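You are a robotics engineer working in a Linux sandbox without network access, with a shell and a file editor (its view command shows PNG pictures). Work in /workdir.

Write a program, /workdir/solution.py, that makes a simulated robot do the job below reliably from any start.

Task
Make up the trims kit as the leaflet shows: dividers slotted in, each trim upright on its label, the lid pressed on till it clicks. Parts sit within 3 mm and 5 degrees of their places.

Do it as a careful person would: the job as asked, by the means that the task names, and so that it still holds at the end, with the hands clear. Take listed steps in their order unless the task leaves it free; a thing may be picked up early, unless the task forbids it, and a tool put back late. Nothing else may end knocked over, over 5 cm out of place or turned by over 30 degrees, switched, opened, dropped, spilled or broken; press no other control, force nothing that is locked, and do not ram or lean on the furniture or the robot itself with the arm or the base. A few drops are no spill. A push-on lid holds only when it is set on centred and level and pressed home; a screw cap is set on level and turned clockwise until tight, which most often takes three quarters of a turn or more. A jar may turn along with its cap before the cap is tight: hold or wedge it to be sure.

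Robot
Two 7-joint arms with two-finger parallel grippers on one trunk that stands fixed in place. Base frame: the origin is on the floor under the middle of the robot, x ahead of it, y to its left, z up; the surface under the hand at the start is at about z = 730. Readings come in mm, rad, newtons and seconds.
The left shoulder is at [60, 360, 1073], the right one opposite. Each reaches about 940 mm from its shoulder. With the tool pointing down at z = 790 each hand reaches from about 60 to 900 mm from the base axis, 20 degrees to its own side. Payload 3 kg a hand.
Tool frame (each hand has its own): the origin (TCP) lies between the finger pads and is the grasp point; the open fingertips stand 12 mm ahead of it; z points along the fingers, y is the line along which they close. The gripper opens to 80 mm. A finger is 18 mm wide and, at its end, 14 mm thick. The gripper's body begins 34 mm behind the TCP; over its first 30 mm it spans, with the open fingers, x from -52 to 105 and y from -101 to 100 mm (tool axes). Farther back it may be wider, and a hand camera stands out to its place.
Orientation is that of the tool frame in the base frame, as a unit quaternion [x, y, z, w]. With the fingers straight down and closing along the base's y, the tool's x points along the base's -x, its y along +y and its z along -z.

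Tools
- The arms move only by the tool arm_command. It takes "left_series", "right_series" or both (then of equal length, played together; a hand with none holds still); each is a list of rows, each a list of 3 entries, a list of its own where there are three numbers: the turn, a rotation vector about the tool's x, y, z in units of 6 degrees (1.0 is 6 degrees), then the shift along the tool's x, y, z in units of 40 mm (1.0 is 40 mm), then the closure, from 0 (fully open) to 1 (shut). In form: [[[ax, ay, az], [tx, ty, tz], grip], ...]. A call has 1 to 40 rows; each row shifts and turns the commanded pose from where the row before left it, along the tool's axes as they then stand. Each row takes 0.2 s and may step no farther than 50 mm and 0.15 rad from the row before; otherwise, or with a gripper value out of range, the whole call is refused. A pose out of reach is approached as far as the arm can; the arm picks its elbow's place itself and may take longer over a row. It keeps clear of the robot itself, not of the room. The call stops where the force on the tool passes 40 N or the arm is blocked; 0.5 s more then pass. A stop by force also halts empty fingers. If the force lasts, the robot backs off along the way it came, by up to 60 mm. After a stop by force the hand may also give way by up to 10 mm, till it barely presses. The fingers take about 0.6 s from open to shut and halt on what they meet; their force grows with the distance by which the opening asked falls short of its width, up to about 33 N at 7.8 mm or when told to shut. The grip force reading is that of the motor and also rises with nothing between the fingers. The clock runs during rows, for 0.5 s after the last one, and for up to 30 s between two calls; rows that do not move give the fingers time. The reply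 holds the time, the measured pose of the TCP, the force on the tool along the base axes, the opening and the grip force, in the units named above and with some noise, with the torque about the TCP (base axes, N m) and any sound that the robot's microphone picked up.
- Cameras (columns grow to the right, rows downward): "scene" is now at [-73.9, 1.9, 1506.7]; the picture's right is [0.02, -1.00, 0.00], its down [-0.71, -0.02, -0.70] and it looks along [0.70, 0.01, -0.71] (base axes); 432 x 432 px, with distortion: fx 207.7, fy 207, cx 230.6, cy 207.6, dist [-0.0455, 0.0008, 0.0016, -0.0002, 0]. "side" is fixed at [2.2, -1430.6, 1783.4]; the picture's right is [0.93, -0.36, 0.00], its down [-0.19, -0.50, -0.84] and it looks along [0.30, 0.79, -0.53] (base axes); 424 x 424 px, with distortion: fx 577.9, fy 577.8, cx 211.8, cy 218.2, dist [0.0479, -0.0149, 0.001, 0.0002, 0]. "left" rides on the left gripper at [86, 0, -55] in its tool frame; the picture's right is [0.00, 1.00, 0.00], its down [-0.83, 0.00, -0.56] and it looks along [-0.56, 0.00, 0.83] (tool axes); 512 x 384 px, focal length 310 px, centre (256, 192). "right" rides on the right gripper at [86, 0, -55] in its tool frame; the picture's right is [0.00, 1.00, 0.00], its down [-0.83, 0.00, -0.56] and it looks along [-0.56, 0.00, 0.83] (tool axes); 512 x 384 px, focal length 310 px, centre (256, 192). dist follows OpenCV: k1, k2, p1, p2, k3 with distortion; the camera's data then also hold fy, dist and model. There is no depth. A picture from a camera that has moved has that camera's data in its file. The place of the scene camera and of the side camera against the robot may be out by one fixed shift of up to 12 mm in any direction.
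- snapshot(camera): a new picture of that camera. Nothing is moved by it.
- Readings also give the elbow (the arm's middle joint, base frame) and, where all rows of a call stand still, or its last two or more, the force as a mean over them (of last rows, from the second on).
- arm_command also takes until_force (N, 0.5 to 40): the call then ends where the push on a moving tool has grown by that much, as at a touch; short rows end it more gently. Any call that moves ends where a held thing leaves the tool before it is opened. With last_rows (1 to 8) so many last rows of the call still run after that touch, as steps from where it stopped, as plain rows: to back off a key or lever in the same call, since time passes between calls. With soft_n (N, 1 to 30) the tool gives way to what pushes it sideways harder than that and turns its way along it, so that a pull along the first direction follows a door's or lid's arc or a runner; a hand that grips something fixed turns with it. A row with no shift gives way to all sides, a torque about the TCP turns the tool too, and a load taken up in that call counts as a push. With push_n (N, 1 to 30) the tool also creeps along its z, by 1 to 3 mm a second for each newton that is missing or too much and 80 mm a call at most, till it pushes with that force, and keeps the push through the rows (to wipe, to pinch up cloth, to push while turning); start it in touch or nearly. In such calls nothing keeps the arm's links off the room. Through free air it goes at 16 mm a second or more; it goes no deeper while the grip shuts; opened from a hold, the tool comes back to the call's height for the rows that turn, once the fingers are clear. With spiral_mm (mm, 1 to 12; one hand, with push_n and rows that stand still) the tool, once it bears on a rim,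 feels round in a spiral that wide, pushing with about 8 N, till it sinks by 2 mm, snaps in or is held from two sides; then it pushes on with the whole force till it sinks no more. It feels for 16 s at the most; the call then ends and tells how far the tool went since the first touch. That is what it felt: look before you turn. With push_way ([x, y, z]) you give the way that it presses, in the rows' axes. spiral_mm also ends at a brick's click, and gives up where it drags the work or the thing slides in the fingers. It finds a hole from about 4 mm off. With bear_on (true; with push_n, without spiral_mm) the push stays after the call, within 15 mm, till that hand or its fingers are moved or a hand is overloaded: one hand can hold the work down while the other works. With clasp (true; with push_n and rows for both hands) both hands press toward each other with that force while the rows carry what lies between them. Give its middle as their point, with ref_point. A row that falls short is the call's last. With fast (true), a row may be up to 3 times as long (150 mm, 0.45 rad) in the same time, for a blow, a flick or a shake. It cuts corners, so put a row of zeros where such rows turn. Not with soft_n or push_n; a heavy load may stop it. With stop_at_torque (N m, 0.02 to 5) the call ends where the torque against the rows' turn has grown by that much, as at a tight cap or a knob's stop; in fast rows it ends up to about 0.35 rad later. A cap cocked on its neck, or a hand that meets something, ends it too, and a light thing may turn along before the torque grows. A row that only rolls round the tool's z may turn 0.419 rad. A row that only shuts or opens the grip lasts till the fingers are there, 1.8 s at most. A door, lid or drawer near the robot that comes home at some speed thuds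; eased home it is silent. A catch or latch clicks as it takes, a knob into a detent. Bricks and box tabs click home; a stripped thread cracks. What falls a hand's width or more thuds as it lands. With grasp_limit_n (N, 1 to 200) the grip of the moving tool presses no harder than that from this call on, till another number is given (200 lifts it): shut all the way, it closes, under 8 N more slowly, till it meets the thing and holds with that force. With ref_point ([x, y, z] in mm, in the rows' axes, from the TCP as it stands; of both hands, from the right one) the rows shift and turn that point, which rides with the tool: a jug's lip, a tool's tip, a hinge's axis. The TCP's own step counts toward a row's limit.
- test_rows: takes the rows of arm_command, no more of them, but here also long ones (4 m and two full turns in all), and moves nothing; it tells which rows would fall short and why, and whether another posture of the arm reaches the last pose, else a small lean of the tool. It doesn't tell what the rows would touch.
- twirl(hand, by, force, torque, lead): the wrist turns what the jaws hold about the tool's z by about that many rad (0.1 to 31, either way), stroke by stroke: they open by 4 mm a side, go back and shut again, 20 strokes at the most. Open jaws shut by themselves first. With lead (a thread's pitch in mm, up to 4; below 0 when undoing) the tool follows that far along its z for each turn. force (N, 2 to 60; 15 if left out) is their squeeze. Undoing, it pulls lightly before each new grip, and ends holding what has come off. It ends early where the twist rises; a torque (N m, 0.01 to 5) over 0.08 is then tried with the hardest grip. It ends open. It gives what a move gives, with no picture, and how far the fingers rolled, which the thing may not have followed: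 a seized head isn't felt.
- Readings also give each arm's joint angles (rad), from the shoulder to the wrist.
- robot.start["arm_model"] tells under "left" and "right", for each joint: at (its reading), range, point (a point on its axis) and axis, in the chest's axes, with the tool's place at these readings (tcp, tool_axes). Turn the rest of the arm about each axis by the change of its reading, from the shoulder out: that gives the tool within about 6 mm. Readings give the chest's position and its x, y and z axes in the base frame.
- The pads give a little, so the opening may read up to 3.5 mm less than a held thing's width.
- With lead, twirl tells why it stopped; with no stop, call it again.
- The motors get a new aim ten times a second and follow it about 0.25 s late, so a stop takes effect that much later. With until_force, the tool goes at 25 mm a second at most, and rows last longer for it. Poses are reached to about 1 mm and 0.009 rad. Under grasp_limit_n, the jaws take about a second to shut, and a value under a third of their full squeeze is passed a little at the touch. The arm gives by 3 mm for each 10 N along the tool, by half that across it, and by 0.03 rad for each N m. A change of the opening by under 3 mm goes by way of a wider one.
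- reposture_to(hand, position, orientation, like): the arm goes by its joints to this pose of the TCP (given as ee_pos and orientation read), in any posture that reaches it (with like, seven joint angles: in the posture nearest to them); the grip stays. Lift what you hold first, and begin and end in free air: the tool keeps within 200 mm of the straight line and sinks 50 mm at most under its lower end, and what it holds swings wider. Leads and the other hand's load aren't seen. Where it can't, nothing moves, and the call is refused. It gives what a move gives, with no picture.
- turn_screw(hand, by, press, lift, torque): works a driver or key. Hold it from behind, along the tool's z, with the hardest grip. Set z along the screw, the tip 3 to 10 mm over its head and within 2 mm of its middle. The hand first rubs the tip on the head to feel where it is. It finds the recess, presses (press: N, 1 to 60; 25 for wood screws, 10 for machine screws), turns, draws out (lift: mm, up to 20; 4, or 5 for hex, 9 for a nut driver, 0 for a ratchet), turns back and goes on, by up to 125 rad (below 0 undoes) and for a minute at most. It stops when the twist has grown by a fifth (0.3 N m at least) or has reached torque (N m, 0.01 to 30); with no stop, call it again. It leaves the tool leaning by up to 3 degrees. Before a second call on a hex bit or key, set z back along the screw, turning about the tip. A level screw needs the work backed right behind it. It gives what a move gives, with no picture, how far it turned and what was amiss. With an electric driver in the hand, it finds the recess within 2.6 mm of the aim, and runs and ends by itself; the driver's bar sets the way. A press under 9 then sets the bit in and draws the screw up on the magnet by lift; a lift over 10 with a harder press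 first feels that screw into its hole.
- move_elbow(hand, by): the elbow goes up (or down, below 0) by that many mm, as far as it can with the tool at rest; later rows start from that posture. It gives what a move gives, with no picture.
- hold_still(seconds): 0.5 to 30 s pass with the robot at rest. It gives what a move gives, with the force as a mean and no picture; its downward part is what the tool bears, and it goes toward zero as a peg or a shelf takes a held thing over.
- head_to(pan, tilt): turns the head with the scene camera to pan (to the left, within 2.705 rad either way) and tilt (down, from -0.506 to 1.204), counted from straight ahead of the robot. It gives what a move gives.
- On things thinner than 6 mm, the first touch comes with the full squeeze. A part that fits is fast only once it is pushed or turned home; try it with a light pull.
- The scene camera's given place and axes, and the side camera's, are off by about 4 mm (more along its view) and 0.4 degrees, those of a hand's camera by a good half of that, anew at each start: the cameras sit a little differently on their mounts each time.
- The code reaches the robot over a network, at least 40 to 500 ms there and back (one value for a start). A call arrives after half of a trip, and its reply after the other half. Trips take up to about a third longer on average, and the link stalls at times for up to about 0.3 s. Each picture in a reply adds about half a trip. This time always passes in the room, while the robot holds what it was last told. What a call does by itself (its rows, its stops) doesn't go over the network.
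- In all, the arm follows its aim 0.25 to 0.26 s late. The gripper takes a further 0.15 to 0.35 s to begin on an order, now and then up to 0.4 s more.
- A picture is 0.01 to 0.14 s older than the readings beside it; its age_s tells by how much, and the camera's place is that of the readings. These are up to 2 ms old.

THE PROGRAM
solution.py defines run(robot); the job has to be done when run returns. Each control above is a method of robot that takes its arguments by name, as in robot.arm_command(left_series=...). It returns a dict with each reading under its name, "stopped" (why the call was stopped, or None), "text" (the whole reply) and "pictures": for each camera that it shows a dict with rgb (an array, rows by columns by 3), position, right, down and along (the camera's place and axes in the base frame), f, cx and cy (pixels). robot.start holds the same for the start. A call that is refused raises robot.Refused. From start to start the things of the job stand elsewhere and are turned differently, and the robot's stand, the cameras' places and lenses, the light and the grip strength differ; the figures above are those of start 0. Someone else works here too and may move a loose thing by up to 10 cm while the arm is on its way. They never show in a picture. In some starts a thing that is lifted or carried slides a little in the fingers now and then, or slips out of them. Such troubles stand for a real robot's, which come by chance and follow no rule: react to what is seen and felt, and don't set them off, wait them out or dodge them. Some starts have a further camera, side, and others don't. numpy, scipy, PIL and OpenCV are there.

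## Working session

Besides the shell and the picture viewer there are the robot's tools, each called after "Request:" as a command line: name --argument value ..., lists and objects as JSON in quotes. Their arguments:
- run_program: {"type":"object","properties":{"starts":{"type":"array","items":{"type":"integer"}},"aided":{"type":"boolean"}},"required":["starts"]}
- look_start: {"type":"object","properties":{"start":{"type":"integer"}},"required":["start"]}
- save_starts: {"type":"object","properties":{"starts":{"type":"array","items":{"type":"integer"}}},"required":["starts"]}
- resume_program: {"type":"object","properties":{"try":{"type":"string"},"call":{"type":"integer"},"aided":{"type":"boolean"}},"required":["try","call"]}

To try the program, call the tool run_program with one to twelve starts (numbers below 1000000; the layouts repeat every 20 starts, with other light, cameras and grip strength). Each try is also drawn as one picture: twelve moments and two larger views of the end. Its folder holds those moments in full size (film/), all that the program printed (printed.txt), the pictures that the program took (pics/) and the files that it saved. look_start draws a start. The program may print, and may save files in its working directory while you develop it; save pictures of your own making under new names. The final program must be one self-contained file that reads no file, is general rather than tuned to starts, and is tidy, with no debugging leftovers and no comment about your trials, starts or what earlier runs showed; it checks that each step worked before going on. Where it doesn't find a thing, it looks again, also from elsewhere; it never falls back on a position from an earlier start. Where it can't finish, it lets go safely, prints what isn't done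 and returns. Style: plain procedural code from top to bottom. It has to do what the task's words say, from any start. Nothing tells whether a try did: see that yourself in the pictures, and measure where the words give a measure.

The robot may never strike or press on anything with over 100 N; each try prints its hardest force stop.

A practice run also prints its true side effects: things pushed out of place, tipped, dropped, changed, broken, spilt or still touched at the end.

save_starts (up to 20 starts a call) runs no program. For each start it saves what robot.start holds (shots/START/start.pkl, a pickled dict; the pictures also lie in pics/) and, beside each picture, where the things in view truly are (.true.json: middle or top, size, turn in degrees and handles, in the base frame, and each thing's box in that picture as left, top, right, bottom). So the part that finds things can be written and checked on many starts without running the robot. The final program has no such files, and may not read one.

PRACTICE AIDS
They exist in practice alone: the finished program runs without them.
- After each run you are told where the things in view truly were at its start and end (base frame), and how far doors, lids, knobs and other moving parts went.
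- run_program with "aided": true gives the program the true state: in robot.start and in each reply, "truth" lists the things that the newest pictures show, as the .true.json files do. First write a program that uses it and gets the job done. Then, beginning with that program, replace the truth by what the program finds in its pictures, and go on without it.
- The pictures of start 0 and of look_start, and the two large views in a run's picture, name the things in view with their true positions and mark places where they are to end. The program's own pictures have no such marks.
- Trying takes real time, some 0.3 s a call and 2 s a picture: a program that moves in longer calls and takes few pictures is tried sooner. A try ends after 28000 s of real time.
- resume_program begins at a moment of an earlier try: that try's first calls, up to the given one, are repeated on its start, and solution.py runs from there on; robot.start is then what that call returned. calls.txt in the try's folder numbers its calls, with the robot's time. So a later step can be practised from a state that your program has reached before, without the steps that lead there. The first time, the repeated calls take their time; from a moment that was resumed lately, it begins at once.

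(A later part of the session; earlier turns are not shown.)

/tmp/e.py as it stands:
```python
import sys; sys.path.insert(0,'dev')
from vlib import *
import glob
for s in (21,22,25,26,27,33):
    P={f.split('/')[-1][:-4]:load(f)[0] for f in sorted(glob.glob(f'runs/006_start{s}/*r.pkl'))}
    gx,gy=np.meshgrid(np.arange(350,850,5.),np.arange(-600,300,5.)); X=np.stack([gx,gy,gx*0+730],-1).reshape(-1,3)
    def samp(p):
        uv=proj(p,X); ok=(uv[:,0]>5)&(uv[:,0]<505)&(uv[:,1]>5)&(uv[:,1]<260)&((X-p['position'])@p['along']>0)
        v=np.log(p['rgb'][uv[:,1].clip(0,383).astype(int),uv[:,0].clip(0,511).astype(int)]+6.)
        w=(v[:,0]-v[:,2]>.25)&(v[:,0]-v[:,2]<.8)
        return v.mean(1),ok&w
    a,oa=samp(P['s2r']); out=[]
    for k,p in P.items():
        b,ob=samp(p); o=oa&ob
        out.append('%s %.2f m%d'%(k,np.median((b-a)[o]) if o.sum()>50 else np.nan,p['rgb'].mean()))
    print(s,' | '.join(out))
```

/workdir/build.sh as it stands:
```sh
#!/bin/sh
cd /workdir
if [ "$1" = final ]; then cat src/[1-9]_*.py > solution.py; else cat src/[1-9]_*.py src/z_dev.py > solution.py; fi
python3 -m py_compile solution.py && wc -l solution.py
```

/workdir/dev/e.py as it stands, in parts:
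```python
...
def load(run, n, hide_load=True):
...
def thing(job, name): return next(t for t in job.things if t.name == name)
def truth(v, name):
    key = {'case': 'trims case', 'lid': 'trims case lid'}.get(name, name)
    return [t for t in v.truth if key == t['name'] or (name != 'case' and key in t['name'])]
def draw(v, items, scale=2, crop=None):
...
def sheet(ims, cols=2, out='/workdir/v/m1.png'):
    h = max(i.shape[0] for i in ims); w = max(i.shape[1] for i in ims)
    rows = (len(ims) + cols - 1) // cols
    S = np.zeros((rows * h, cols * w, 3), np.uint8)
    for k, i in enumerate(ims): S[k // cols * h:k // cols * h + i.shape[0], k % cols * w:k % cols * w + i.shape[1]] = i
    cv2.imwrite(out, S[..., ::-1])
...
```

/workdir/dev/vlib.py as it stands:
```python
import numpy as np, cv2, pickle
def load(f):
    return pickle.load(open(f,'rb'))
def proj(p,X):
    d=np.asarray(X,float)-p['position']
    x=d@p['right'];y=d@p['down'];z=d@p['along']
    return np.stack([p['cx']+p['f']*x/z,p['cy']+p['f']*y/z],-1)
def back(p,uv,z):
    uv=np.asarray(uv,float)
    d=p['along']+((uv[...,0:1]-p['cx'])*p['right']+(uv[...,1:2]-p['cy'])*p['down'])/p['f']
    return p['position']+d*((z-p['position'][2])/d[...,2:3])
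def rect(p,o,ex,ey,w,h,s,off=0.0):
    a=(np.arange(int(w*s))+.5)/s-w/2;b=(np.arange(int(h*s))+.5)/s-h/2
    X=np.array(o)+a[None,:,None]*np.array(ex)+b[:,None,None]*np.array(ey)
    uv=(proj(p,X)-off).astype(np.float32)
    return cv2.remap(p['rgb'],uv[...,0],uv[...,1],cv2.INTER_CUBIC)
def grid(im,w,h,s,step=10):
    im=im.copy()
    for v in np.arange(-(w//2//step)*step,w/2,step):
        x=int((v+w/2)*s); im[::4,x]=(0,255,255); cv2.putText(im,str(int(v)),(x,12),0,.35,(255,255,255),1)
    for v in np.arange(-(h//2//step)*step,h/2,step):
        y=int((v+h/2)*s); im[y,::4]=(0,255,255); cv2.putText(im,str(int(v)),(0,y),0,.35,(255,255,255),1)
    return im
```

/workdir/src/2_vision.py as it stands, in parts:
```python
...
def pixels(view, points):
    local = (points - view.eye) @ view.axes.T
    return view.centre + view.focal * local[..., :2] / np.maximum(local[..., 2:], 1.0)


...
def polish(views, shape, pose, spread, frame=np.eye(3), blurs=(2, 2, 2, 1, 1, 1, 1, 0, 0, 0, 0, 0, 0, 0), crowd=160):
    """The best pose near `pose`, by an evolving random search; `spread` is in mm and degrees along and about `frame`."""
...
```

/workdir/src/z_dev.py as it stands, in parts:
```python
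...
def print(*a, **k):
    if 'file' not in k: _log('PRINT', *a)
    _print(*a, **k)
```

```bash
cd /workdir; grep -n "orange" runs/012_start7/log.txt | cut -c1-200; grep -n "orange" runs/012_start9/log.txt | cut -c1-200; python3 -c "
import pickle
d=pickle.load(open('shots/0/start.pkl','rb'))
import pprint; pprint.pprint(d['arm_model']['left'])"
```

```text
14:   72  see orange button pot [1, 2] True [429.2 125.4 756. ] tilt 0 yaw -28.9 ['e0.76 t0.59 s0.82', 'e0.86 t0.67 s0.75'] ERR [-1.8  0.4  8. ] tilt 0 yaw 1.0
135:  609  PLACE_TRIM orange button pot cpu 126 wall 942
137:  618   see orange button pot [50] True [430.4 125.2 748. ] tilt 0 yaw 107.4 ['e0.67 t0.68 s0.83', 'e0.67 t0.68 s0.83'] ERR [-0.6  0.2  0. ] tilt 0 yaw 1.0
139:  634   held orange button pot 32.6 [-0.   0.  22.4] pitch -0.1
142:  637  PRINT the orange button pot slipped out of the fingers; trying again
143:  637  PLACE_TRIM orange button pot cpu 133 wall 975
144:  637   FIND_AGAIN left orange button pot cpu 133 wall 975
145:  640    see orange button pot [51] True [430.7 127.1 756. ] tilt 0 yaw 7.2 ['e0.82 t0.31 s0.78', 'e0.77 t0.29 s0.78'] ERR [ 1.7 -0.9  8. ] tilt 0 yaw 1.0
147:  648   see orange button pot [52] True [429.  128.1 748. ] tilt 0 yaw -106.5 ['e0.67 t0.65 s0.83', 'e0.67 t0.65 s0.83'] ERR [0.  0.1 0. ] tilt 0 yaw 1.0
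149:  665   held orange button pot 32.7 [-0.6  0.  23.3] pitch 0.3
152:  668  PRINT the orange button pot slipped out of the fingers; trying again
153:  668  PLACE_TRIM orange button pot cpu 140 wall 1009
154:  668   FIND_AGAIN left orange button pot cpu 140 wall 1009
155:  670    see orange button pot [53] True [430.2 129.9 756. ] tilt 0 yaw 145.6 ['e0.77 t0.38 s0.80', 'e0.86 t0.41 s0.76'] ERR [0.2 0.9 8. ] tilt 0 yaw 2.0
157:  678   see orange button pot [54] True [429.7 128.8 748. ] tilt 0 yaw 162.7 ['e0.66 t0.67 s0.83', 'e0.66 t0.67 s0.83'] ERR [-0.3 -0.2  0. ] tilt 0 yaw 2.0
159:  694   held orange button pot 32.5 [ 0.2  0.  22.8] pitch 0.2
164:  716   off orange button pot [56] [-0.1 -0.1  0. ] ERR [-0.7  0.3  0. ] tilt 0 yaw -45.0
14:   61  see orange button pot [1, 2] True [487.3 556.7 748. ] tilt 0 yaw 41.7 ['e0.73 t0.56 s1.34', 'e0.74 t0.52 s1.58'] ERR [-0.7 -0.3  0. ] tilt 0 yaw 85.0
111:  400  PLACE_TRIM orange button pot cpu 107 wall 689
113:  407   see orange button pot [42] True [486.9 557.  748. ] tilt 0 yaw 41.7 ['e0.60 t0.52 s0.83', 'e0.70 t0.41 s0.83'] ERR [-1.1  0.   0. ] tilt 0 yaw 85.0
115:  418   held orange button pot 32.7 [-0.1  0.  22.4] pitch 0.2
118:  422  PRINT the orange button pot slipped out of the fingers; trying again
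119:  422  PLACE_TRIM orange button pot cpu 110 wall 715
120:  422   FIND_AGAIN left orange button pot cpu 110 wall 715
121:  425    see orange button pot [43] True [523.9 401.5 751.5] tilt 17 yaw -60.6 ['e0.89 t0.72 s0.76', 'e0.79 t0.67 s0.81'] ERR [3.9 2.5 3.5] tilt 0 yaw 84.0
123:  431   see orange button pot [44] True [519.8 399.  748. ] tilt 0 yaw -60.8 ['e0.75 t0.28 s0.83', 'e0.76 t0.28 s0.83'] ERR [-0.2  0.   0. ] tilt 0 yaw 84.0
125:  437   see orange button pot [45] True [519.4 399.4 748. ] tilt 0 yaw -60.8 ['e0.71 t0.40 s0.83', 'e0.77 t0.35 s0.83'] ERR [-0.6  0.4  0. ] tilt 0 yaw 84.0
127:  446   held orange button pot 32.7 [ 0.1  0.  23.3] pitch 0.0
132:  462   off orange button pot [47] [ 0.6 -0.3  0. ] ERR [-0.2 -0.4  0. ] tilt 0 yaw 60.0
{'at': [-0.01693, -0.3639, 0.09198, 2.5021, 0.03875, 1.00234, 0.04852],
 'axis': [[0.0, 0.0, -1.0],
          [-0.0169, 0.9999, 0.0],
          [0.3559, 0.006, -0.9345],
          [0.069, 0.9971, 0.0327],
          [-0.8418, 0.0406, 0.5383],
          [0.0482, 0.9988, 0.0],
          [0.0, 0.0, 1.0]],
 'point': [[60.0, 360.0, 0.0],
           [60.0, 360.0, 0.0],
           [-52.5, 358.1, 295.3],
           [24.4, 351.8, 324.5],
           [391.8, 330.9, 187.3],
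           [391.8, 330.9, 187.3],
           [479.7, 326.7, 80.3]],
 'range': [[-2.86234, 2.86234],
           [-1.72788, 1.72788],
           [-2.86234, 2.86234],
           [0.10472, 3.03687],
           [-2.86234, 2.86234],
           [-0.57596, 3.12414],
           [-3.64774, 2.07694]],
 'slides': [False, False, False, False, False, False, False],
 'tcp': [479.7, 326.7, -19.7],
 'tool_axes': [[-1.0, -0.0003, 0.0], [-0.0003, 1.0, 0.0], [0.0, 0.0, -1.0]]}
```

```bash
cd /workdir; cat > solution.py <<'EOF'
import numpy as np
def show(tag, r):
    print(tag, r['t'], r['left_ee_pos'], r['left_orientation'], r['left_joint angles'], r['left_elbow'], '| R', r['right_joint angles'], r['right_elbow'], r.get('stopped'))
def run(robot):
    show('start', robot.start)
    print([k for k in robot.start])
    r = robot.move_elbow(hand='left', by=400); show('elbow', r); print(r['text'][-500:])
    r = robot.arm_command(left_series=[[[0,0,0],[0,0,-0.5],0.4]]*6); show('up', r)
    r = robot.move_elbow(hand='left', by=400); show('elbow', r)
    r = robot.reposture_to(hand='left', position=r['left_ee_pos'], orientation=r['left_orientation'], like=[0.7,0.3,0,1.8,0,1.0,0]); show('repost', r); print(r['text'][-500:])
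EOF
```

```text
(no output)
```

Request:
resume_program --try "012_start2" --call 294

```text
start 2: the program ran to its end; ended at 497 s after 4 calls; force stops 0; side effects: none; picture: runs/013_start2/film.png
truly, at the start (base frame, mm): trims case middle [693.0, -205.0, 756.0], turned 22.0 degrees; long divider middle [608.0, -505.0, 758.0], turned -90.0 degrees; short divider middle [641.0, -445.0, 758.0], turned -90.0 degrees; short divider middle [671.0, -565.0, 758.0], turned -90.0 degrees; short divider middle [701.0, -445.0, 758.0], turned -90.0 degrees; small white spool middle [824.0, 95.0, 757.0], turned -92.0 degrees; small red spool middle [568.0, -51.0, 749.0], turned 7.0 degrees; small blue spool middle [866.0, 171.0, 757.0], turned -63.0 degrees; needle tube middle [557.0, 31.0, 741.0], turned -91.0 degrees; elastic roll middle [472.0, 51.0, 745.0], turned 22.0 degrees; size label roll middle [782.0, -4.0, 753.0], turned -179.0 degrees; orange button pot middle [760.0, 190.0, 756.0], turned 170.0 degrees; press stud tin middle [508.0, -115.0, 744.0], turned 104.0 degrees; trims case lid middle [879.0, -567.0, 752.0], turned -6.0 degrees; small pink spool middle [628.0, 159.0, 757.0], turned -90.0 degrees; trims kit parts board middle [733.0, 125.0, 734.0], turned -90.0 degrees
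truly, at the end (base frame, mm): trims case middle [690.0, -204.0, 756.0], turned 22.0 degrees; long divider middle [691.0, -204.0, 756.0], turned -158.0 degrees; short divider middle [747.0, -181.0, 756.0], turned -68.0 degrees; short divider middle [634.0, -227.0, 756.0], turned -68.0 degrees; short divider middle [691.0, -204.0, 756.0], turned -68.0 degrees; small white spool middle [610.0, -90.0, 749.0], turned -106.0 degrees; small red spool middle [649.0, -184.0, 755.0], turned -7.0 degrees; small blue spool middle [704.0, -160.0, 755.0], turned -44.0 degrees; needle tube middle [763.0, -136.0, 755.0], turned 172.0 degrees; elastic roll middle [472.0, 51.0, 745.0], turned 22.0 degrees; size label roll middle [782.0, -4.0, 753.0], turned -179.0 degrees; orange button pot middle [760.0, 190.0, 756.0], turned 170.0 degrees; press stud tin middle [508.0, -115.0, 744.0], turned 104.0 degrees; trims case lid middle [879.0, -567.0, 752.0], turned -6.0 degrees; small pink spool middle [628.0, 159.0, 757.0], turned -90.0 degrees; trims kit parts board middle [733.0, 125.0, 734.0], turned -90.0 degrees
-0.045, 0.168] [2.801, -1.459, -1.84, 1.759, -1.812, 1.077, 0.991] [385.2, 386.9, 1086.7] | R [-1.206, -0.45, 0.82, 2.688, 0.449, 0.817, -0.756] [84.5, -254.6, 1383.6] None
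['stopped', 'text', 't', 'left_ee_pos', 'left_orientation', 'left_force', 'left_moment', 'left_finger_gap', 'left_gripper_force', 'left_joint angles', 'left_elbow', 'right_ee_pos', 'right_orientation', 'right_force', 'right_moment', 'right_finger_gap', 'right_gripper_force', 'right_joint angles', 'right_elbow', "left joints allow a turn about the tool's z of", 'chest position', 'chest axes', 'head pan, tilt', 'pictures', 'arm_model']
elbow 488.3 [594.3, -81.5, 806.5] [0.254, 0.952, -0.045, 0.168] [2.852, -1.314, -1.951, 1.754, -1.691, 0.948, 1.012] [384.0, 376.4, 1122.9] | R [-1.206, -0.45, 0.82, 2.688, 0.449, 0.817, -0.756] [84.5, -254.6, 1383.6] None
eft hand out of reach, approached as far as the arm can: row 1
right_ee_pos: [417.7, -519.8, 969.7]
right_orientation: [-0.002, 1.0, -0.003, 0.003]
right_force: [-0.1, -0.1, -0.2]
right_moment: [0.0, 0.02, -0.02]
right_finger_gap: 31.8
right_gripper_force: 0.1
right_joint angles: [-1.206, -0.45, 0.82, 2.688, 0.449, 0.817, -0.756]
right_elbow: [84.5, -254.6, 1383.6]
chest position: [-0.1, -0.1, 1072.9]
chest axes: [[1.0, 0.0, 0.0], [0.0, 1.0, 0.0], [0.0, 0.0, 1.0]]
head pan, tilt: [-0.319, 1.038]
up 490.1 [559.3, -61.1, 918.8] [0.254, 0.951, -0.045, 0.169] [2.686, -1.138, -1.759, 1.96, -1.534, 1.044, 1.014] [359.0, 414.8, 1190.1] | R [-1.206, -0.45, 0.82, 2.688, 0.449, 0.817, -0.756] [84.5, -254.6, 1383.6] None
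elbow 491.5 [560.1, -60.7, 918.3] [0.254, 0.951, -0.046, 0.167] [2.843, -0.763, -2.059, 1.977, -1.196, 0.707, 0.939] [314.8, 363.7, 1274.0] | R [-1.206, -0.45, 0.82, 2.688, 0.449, 0.817, -0.756] [84.5, -254.6, 1383.6] None
repost 496.6 [560.5, -60.4, 917.9] [0.253, 0.952, -0.047, 0.167] [0.279, 0.436, 0.412, 2.047, -0.552, 0.391, 0.588] [246.5, 273.9, 1326.5] | R [-1.204, -0.45, 0.82, 2.688, 0.449, 0.817, -0.756] [84.5, -254.6, 1383.6] None
 -0.552, 0.391, 0.588]
left_elbow: [246.5, 273.9, 1326.5]
right_ee_pos: [417.9, -519.8, 969.6]
right_orientation: [-0.002, 1.0, -0.003, 0.003]
right_force: [0.8, -0.4, -0.4]
right_moment: [0.01, -0.02, 0.04]
right_finger_gap: 31.8
right_gripper_force: 0.2
right_joint angles: [-1.204, -0.45, 0.82, 2.688, 0.449, 0.817, -0.756]
right_elbow: [84.5, -254.6, 1383.6]
chest position: [0.0, 0.0, 1072.9]
chest axes: [[1.0, 0.0, -0.0001], [0.0, 1.0, 0.0], [0.0001, 0.0, 1.0]]
head pan, tilt: [-0.319, 1.038]
```

```bash
cd /workdir; ./build.sh; cat > /tmp/a.py <<'EOF'
import sys; sys.path.insert(0,'/workdir/dev')
from e import *
ims=[]
for run,n in (('012_start7',50),('012_start7',51),('012_start9',43),('012_start9',44)):
    job,v=load(run,n); t=thing(job,'orange button pot'); tr=truth(v,'orange')[0]
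    fit=polish([v],t.shape,(np.array(tr['centre'],float),np.eye(3)),(1,1,0,0,0,0))
    print(run,n,fit.p,fit.edges,fit.tones)
    u=pixels(v,fit.p); r=int(310*34/np.linalg.norm(fit.p-v.eye)); sc=round(190/r)
    crop=(u[0]-r,u[1]-r,u[0]+r,u[1]+r)
    ims+= [draw(v,[],sc,crop), draw(v,[(t.shape,fit.p,fit.R,(0,255,255))],sc,crop)]
sheet(ims,4)
EOF
python3 /tmp/a.py
```

```text
1338 solution.py
012_start7 50 [430.4 125.2 748. ] 0.6712608392132577 0.6756324729934241
012_start7 51 [429.2 127.4 748. ] 0.7755927379535743 0.2918759577158748
012_start9 43 [520.  399.4 748. ] 0.7875997604104267 0.6699264833502054
012_start9 44 [519.8 399.  748. ] 0.7503752614937577 0.2835748158962144
```

View /workdir/v/m1.png

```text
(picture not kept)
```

```bash
cd /workdir; grep -h -E " off " runs/01[0-2]*/log.txt | grep -v -E "tilt [01] " | cut -c1-160; echo; grep -E " see (red|blue|white) spool| see (size|elastic)" runs/012*/log.txt | grep -E "ERR.*tilt [0-9]{2,3} " | cut -c1-190; python3 - <<'EOF'
import json,glob
for s in range(20):
    seen={}
    for f in glob.glob(f'/workdir/shots/{s}/**/*.true.json',recursive=True):
        d=json.load(open(f))
        for t in (d if isinstance(d,list) else d.get('things',[])):
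            if t.get('tilt',0)>3: seen[t['name']]=(t['tilt'],t['centre'])
    print(s,seen)
EOF
```

```text
  406   off red spool [42] [1.3 0.8 0. ] ERR [0.4 0.4 0. ] tilt 180 yaw -171.0
  559   off white spool [46] [ 0.4 -0.1  0. ] ERR [0.1 0.1 0. ] tilt 180 yaw -122.0

runs/012_start1/log.txt:   62  see red spool [1, 2] True [900.1 218.1 744. ] tilt 90 yaw -174.5 ['e0.73 t0.55 s1.96', 'e0.78 t0.55 s1.96'] ERR [ 0.1 -0.9  0. ] tilt 90 yaw 96.0
runs/012_start1/log.txt:  329   see red spool [36] True [899.6 218.5 744. ] tilt 90 yaw 6.2 ['e0.72 t0.51 s0.64', 'e0.78 t0.49 s0.58'] ERR [-0.4 -0.5  0. ] tilt 90 yaw 96.0
runs/012_start6/log.txt:   67  see elastic roll [1, 2] True [525.5 285.3 749.9] tilt 19 yaw -134.2 ['e0.98 t0.60 s1.90', 'e0.50 t0.54 s1.94'] ERR [-0.5  0.3 -0.1] tilt 19 yaw -20.0
runs/012_start6/log.txt:  588   see elastic roll [63] True [525.2 285.7 748.8] tilt 19 yaw -134.1 ['e1.11 t0.52 s0.68', 'e0.36 t0.52 s0.67 x'] ERR [-0.8  0.7 -1.2] tilt 19 yaw -20.0
runs/012_start7/log.txt:   72  see white spool [1, 2] True [564.3  46.9 744. ] tilt 90 yaw -82.2 ['e0.67 t0.57 s2.38', 'e0.68 t0.57 s2.36'] ERR [ 0.3 -0.1  0. ] tilt 90 yaw 7.0
runs/012_start7/log.txt:  469   see white spool [40] True [563.9  46.8 744. ] tilt 90 yaw -82.8 ['e0.74 t0.48 s0.71', 'e0.87 t0.49 s0.64'] ERR [-0.1 -0.2  0. ] tilt 90 yaw 7.0
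runs/012_start7/log.txt:  510   see white spool [43] True [457.5 -61.8 749. ] tilt 0 yaw 29.9 ['e0.98 t0.69 s0.70', 'e1.01 t0.69 s0.70'] ERR [0.5 0.2 0. ] tilt 180 yaw -106.0
runs/012_start7/log.txt:  520   see white spool [44] True [457.1 -62.5 749. ] tilt 0 yaw 29.9 ['e1.01 t0.69 s0.70', 'e1.02 t0.69 s0.70'] ERR [ 0.1 -0.5  0. ] tilt 180 yaw -106.0
0 {}
1 {'small red spool': (90, [900.0, 219.0, 744.0])}
2 {'needle tube': (88, [557.0, 31.0, 741.0])}
3 {}
4 {}
5 {'orange button pot': (19, [661.0, -24.0, 752.0])}
6 {'elastic roll': (19, [526.0, 285.0, 750.0]), 'orange button pot': (19, [733.0, 375.0, 752.0])}
7 {'small white spool': (90, [564.0, 47.0, 744.0])}
8 {}
9 {}
10 {}
11 {}
12 {}
13 {'small white spool': (90, [724.0, 147.0, 744.0])}
14 {}
15 {}
16 {'size label roll': (28, [835.0, 275.0, 751.0])}
17 {}
18 {}
19 {'small red spool': (90, [809.0, -2.0, 744.0])}
```

```bash
cd /workdir; grep -E "red spool" runs/012_start1/log.txt | cut -c1-170; cat > /tmp/a.py <<'EOF'
import sys; sys.path.insert(0,'/workdir/dev')
from e import *
ims=[]
for run,n,name in (('012_start7',44,'white spool'),('012_start7',40,'white spool'),('012_start0',41,'white spool'),('012_start2',51,'white spool'),('012_start1',36,'red spool'),('012_start1',39,'red spool'),('012_start1',40,'red spool'),('012_start0',38,'red spool')):
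    job,v=load(run,n); tr=truth(v,name)[0]; p=np.array(tr['centre'],float)
    u=pixels(v,p); r=int(310*32/np.linalg.norm(p-v.eye)); sc=round(190/r)
    crop=(u[0]-r,u[1]-r,u[0]+r,u[1]+r)
    im=draw(v,[],sc,crop).copy(); cv2.putText(im,'tilt %s'%tr['tilt'],(4,16),0,0.6,(255,255,0),2); ims.append(im)
sheet(ims,4)
EOF
python3 /tmp/a.py
```

```text
   62  see red spool [1, 2] True [900.1 218.1 744. ] tilt 90 yaw -174.5 ['e0.73 t0.55 s1.96', 'e0.78 t0.55 s1.96'] ERR [ 0.1 -0.9  0. ] tilt 90 yaw 96.0
  316  PLACE_TRIM red spool cpu 87 wall 574
  329   see red spool [36] True [899.6 218.5 744. ] tilt 90 yaw 6.2 ['e0.72 t0.51 s0.64', 'e0.78 t0.49 s0.58'] ERR [-0.4 -0.5  0. ] tilt 90 yaw 96.0
  341   held red spool 26.6 [ 6.8 -0.  13.8] pitch 44.8
  341   SET_DOWN red spool cpu 88 wall 596
  360  PLACE_TRIM red spool cpu 91 wall 627
  369   see red spool [39] True [487.9  91.4 749. ] tilt 0 yaw -30.1 ['e0.82 t0.55 s0.64', 'e0.83 t0.54 s0.64'] 
  377   see red spool [40] True [488.1  91.1 749. ] tilt 0 yaw -30.1 ['e0.82 t0.58 s0.64', 'e0.83 t0.58 s0.64'] 
  390   held red spool 27.3 [ 0.1 -0.  19.9] pitch 0.1
  406   off red spool [42] [1.3 0.8 0. ] ERR [0.4 0.4 0. ] tilt 180 yaw -171.0Traceback (most recent call last):
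  File "/tmp/a.py", line 5, in <module>
    job,v=load(run,n); tr=truth(v,name)[0]; p=np.array(tr['centre'],float)
                          ~~~~~~~~~~~~~^^^
IndexError: list index out of range
```

View /workdir/v/m1.png

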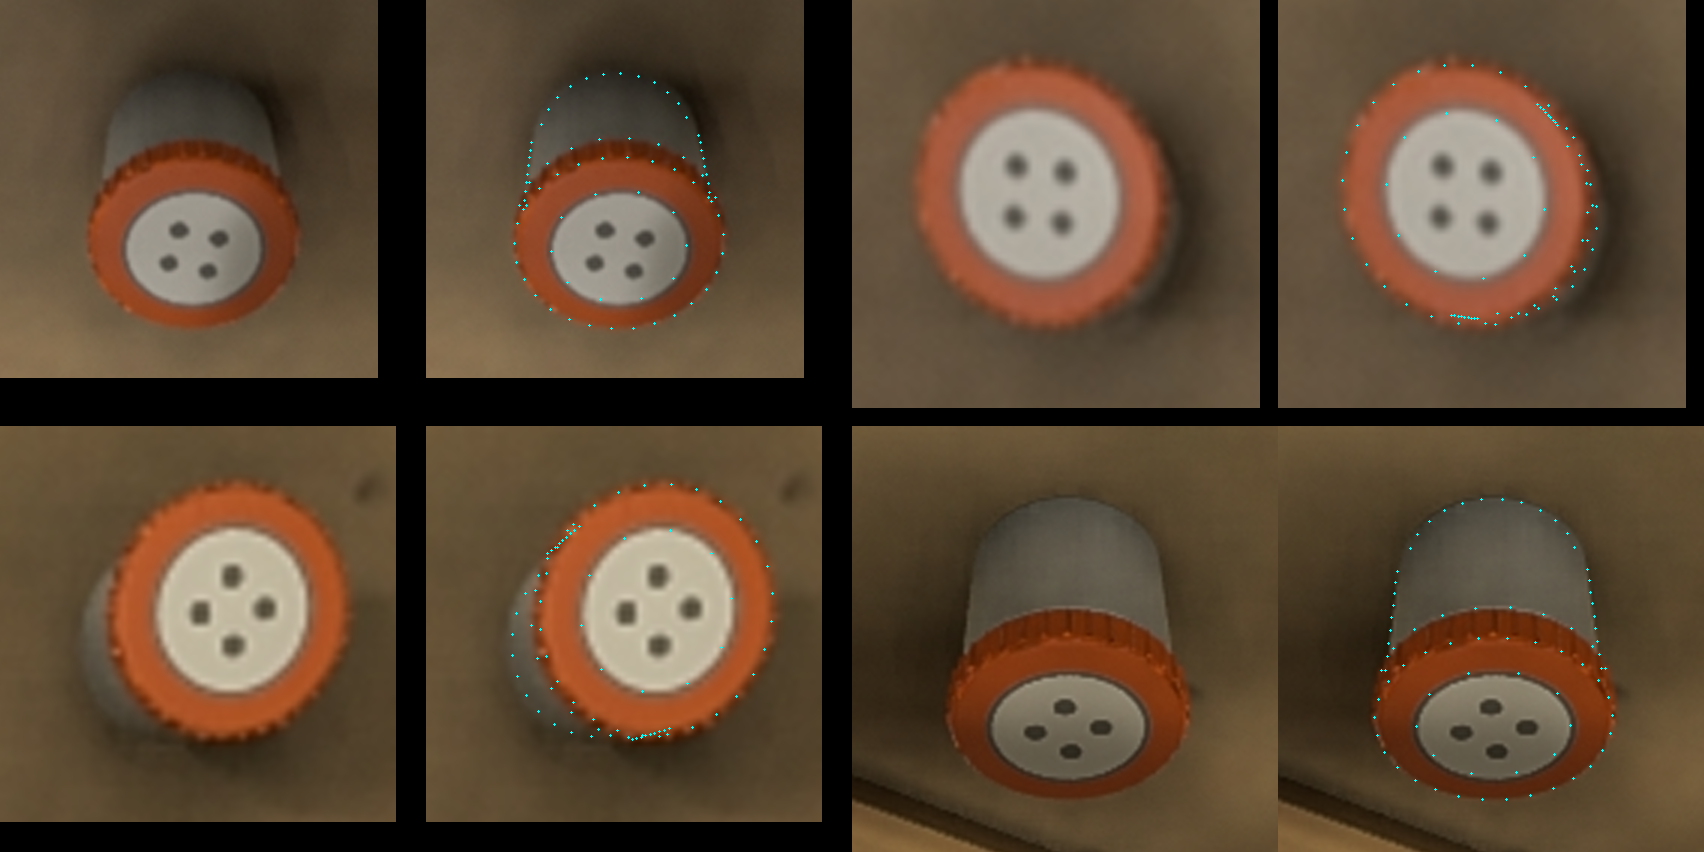

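```bash
cd /workdir; cat > /tmp/a.py <<'EOF'
import sys; sys.path.insert(0,'/workdir/dev')
from e import *
ims=[]
for run,n,name in (('012_start7',44,'white spool'),('012_start7',40,'white spool'),('012_start0',41,'white spool'),('012_start2',51,'white spool'),('012_start1',36,'red spool'),('012_start1',37,'red spool'),('012_start1',40,'red spool'),('012_start0',38,'red spool')):
    job,v=load(run,n); tr=truth(v,name); p=np.array(tr[0]['centre'],float) if tr else thing(job,name).p
    u=pixels(v,p); r=int(310*32/np.linalg.norm(p-v.eye)); sc=round(190/r)
    crop=(u[0]-r,u[1]-r,u[0]+r,u[1]+r)
    im=draw(v,[],sc,crop).copy(); cv2.putText(im,'tilt %s'%(tr[0]['tilt'] if tr else '180?'),(4,16),0,0.6,(255,255,0),2); ims.append(im)
sheet(ims,4)
EOF
python3 /tmp/a.py
```

```text
(no output)
```

View /workdir/v/m1.png

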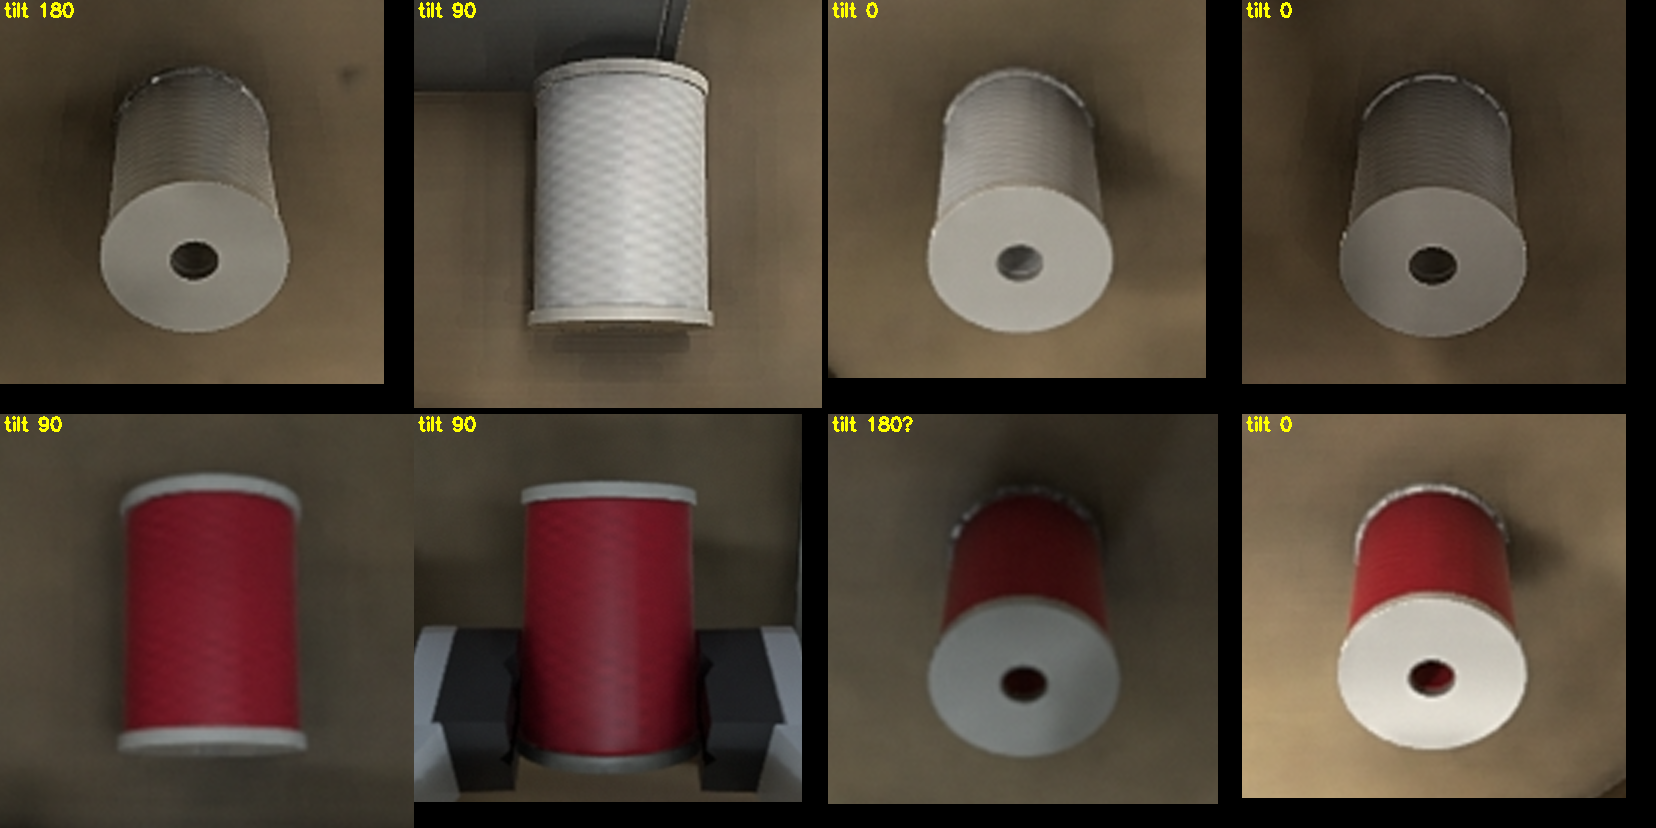

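```bash
cd /workdir; for s in 6 8; do grep -B4 -A4 FIND_AGAIN runs/012_start$s/log.txt | cut -c1-180; echo; done; grep -h -E "False|slipped|did not close|TAKEN" runs/011*/log.txt runs/010*/log.txt runs/009*/log.txt | cut -c1-170 | head -30; for d in runs/011*; do echo -n "$d: "; grep -c "held" $d/log.txt; done
```

```text
  183   see case [24] True [427.4 -88.2 756. ] tilt 0 yaw -9.7 ['e0.72 t0.43 s0.63'] ERR [-0.6 -0.2  0. ] tilt 0 yaw -10.0
  188   stop right [424.8, -101.4, 769.9] [-0.3, -0.2, 0.2] gap 2.5
  191   let go [ 424.8 -101.4  769.9] gap 2.5 -> 12.0
  195  SLOT_DIVIDER short divider cpu 63 wall 401
  195   FIND_AGAIN left short divider cpu 63 wall 401
  223    see short divider [25, 26] True [ 591.5 -344.4  758. ] tilt 0 yaw -90.0 ['e0.70 t0.76 s1.69'] ERR [0.5 0.6 0. ] tilt 0 yaw -90.0
  223   plan 4 ('right', array([ 591.5, -357.9,  773. ]), 'lean 0 gap 17 cost 1', '')
  232   see short divider [37] True [ 590.8 -344.8  758. ] tilt 0 yaw -89.9 ['e0.98 t0.64 s0.51'] ERR [-0.2  0.2  0. ] tilt 0 yaw -90.0
  232   plan 4 ('right', array([ 590.8, -358.3,  773. ]), 'lean 0 gap 17 cost 1', '')

  212   see case [24] True [ 637.6 -134.   756. ] tilt 0 yaw -94.5 ['e0.74 t0.42 s0.63'] ERR [-0.4  0.   0. ] tilt 0 yaw -95.0
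  217   stop right [650.3, -134.7, 771.7] [0.6, 0.3, 1.0] gap 2.2
  221   let go [ 650.3 -134.7  771.7] gap 2.2 -> 12.0
  225  SLOT_DIVIDER short divider cpu 59 wall 413
  225   FIND_AGAIN left short divider cpu 59 wall 413
  257    see short divider [25, 26] True [ 651.2 -395.1  758. ] tilt 0 yaw -89.9 ['e0.62 t0.69 s2.32', 'e0.27 t0.42 s1.94 x'] ERR [ 0.2 -0.1  0. ] tilt 0 yaw -90.0
  257   plan 4 ('right', array([ 651.2, -408.6,  773. ]), 'lean 0 gap 11 cost 7', '')
  266   see short divider [37] True [ 651.1 -394.5  758. ] tilt 0 yaw -89.8 ['e1.04 t0.66 s0.51'] ERR [0.1 0.5 0. ] tilt 0 yaw -90.0
  266   plan 4 ('right', array([ 651.1, -408. ,  773. ]), 'lean 0 gap 11 cost 7', '')

  242   inhand 22 [-13.8  -0.   14.8] pitch 0.1 SEEN [17.5  0.1  1. ] -0.4 m0.97/0.68 TAKEN gap 2.4 TRUE [ 0.1 -0.3 -0.1] tilt 0
  246   inhand 23 [ 3.8  0.1 15.8] pitch -0.3 SEEN [14.   0.   1.2] -0.6 m0.92/0.81 TAKEN gap 2.4 TRUE [-17.8   0.2  -0.8] tilt 0
  250   inhand 24 [17.8  0.1 17. ] pitch -1.0 SEEN [12.1 -0.   4.6] 15.4 m0.72/0.54 TAKEN gap 2.4 TRUE [-32.3  -0.4  -2.2] tilt 1
  273   inhand 26 [29.9  0.1 21.6] pitch 14.4 SEEN [-7.3 -0.   4.4] 2.6 m0.84/0.69 TAKEN gap 2.4 TRUE [-42.5  -0.7  -6.4] tilt 18
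  233   inhand 22 [-14.2   0.   14.8] pitch 0.1 SEEN [16.7 -0.2  4.7] 0.3 m0.80/0.55 TAKEN gap 2.1 TRUE [ 0.3 -0.5 -0.2] tilt 0
  238   inhand 23 [ 2.5 -0.2 19.5] pitch 0.4 SEEN [15.1  0.1  1.5] 3.3 m0.85/0.52 TAKEN gap 2.1 TRUE [-16.9  -0.2  -4.6] tilt 0
  242   inhand 24 [17.6 -0.1 21. ] pitch 3.7 SEEN [24.9 -0.1 -0.8] 17.7 m0.69/0.35 TAKEN gap 2.1 TRUE [-31.6  -0.6  -6.5] tilt 3
  247   inhand 25 [42.5 -0.2 20.2] pitch 21.4 SEEN [-5.7 -0.1  8.1] 5.3 m0.74/0.66 TAKEN gap 2.1 TRUE [-56.7   0.1  -5.3] tilt 21
  324   inhand 29 [-13.7   0.   15.2] pitch 0.1 SEEN [7.5 0.2 7. ] -6.2 m0.61/0.32 TAKEN gap 2.2 TRUE [-212.6  199.    55.1] tilt 0
  331   inhand 30 [-6.2  0.2 22.3] pitch -6.1 SEEN [12.2 -0.3  5.4] -2.0 m0.91/0.74 TAKEN gap 2.2 TRUE [-161.7   45.1   39. ] tilt 0
  336   inhand 31 [ 5.9 -0.1 27.7] pitch -8.1 SEEN [7.2 0.3 7.4] -1.4 m0.78/0.53 TAKEN gap 2.2 TRUE [-161.    43.5   33.6] tilt 0
  349  PRINT the short divider slipped out of the fingers; trying again
  248   inhand 24 [-14.3  -0.   15.5] pitch -0.1 SEEN [20.8 -0.3 14.9] 2.5 m0.70/0.55 TAKEN gap 2.4 TRUE [0.7 0.2 0. ] tilt 0
  252   inhand 25 [ 6.6 -0.3 30.4] pitch 2.4 SEEN [14.2 -0.  14.2] 0.7 m0.77/0.30 TAKEN gap 2.4 TRUE [-20.5   0.5 -15.2] tilt 3
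  256   inhand 26 [20.8 -0.3 44.6] pitch 3.1 SEEN [9.2 0.4 3.2] 5.4 m0.53/0.43 TAKEN gap 2.4 TRUE [-35.   0. -29.] tilt 4
   65  see red spool [1, 2] False None  ['e0.80 t0.20 s2.01 x', 'e0.84 t0.19 s1.25 x'] 
  316   plan 1584 ('left', array([725.1, 188. , 766.8]), 'lean 6 gap 46 cost 103', False)
  322   plan 1584 ('left', array([725.3, 188.3, 765.2]), 'lean 6 gap 46 cost 102', False)
  366   plan 1584 ('right', array([ 609.5, -115.4,  757. ]), 'lean 5 gap 46 cost 103', False)
  409   plan 1584 ('right', array([ 608.5, -122. ,  757. ]), 'lean 5 gap 46 cost 106', False)
  451   plan 1584 ('right', array([ 608.9, -123.6,  757.1]), 'lean 5 gap 46 cost 102', False)
  492   plan 1584 ('right', array([ 609.4, -121.8,  756.9]), 'lean 4 gap 46 cost 102', False)
  535   plan 1584 ('right', array([ 609.5, -121.4,  757.1]), 'lean 4 gap 46 cost 103', False)
  578   plan 1584 ('right', array([ 608.6, -121.9,  757.3]), 'lean 5 gap 46 cost 103', False)
  621   plan 1584 ('right', array([ 609.2, -122.5,  757. ]), 'lean 4 gap 46 cost 103', False)
  662   plan 1584 ('right', array([ 609. , -122.3,  757. ]), 'lean 5 gap 46 cost 103', False)
  703   plan 1584 ('right', array([ 608.4, -120.8,  757.1]), 'lean 5 gap 46 cost 103', False)
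  745   plan 1584 ('right', array([ 608.5, -122.7,  760.9]), 'lean 5 gap 46 cost 107', False)
  788   plan 1584 ('right', array([ 608.4, -122. ,  757.1]), 'lean 5 gap 46 cost 103', False)
  821   plan 1632 ('right', array([788.2,  18.3, 765. ]), 'lean 20 gap 46 cost 116', False)
runs/011_start0: 2
runs/011_start1: 0
runs/011_start10: 5
runs/011_start11: 0
runs/011_start12: 0
runs/011_start2: 0
runs/011_start3: 2
runs/011_start5: 0
runs/011_start6: 0
runs/011_start7: 0
runs/011_start8: 0
runs/011_start9: 0
```

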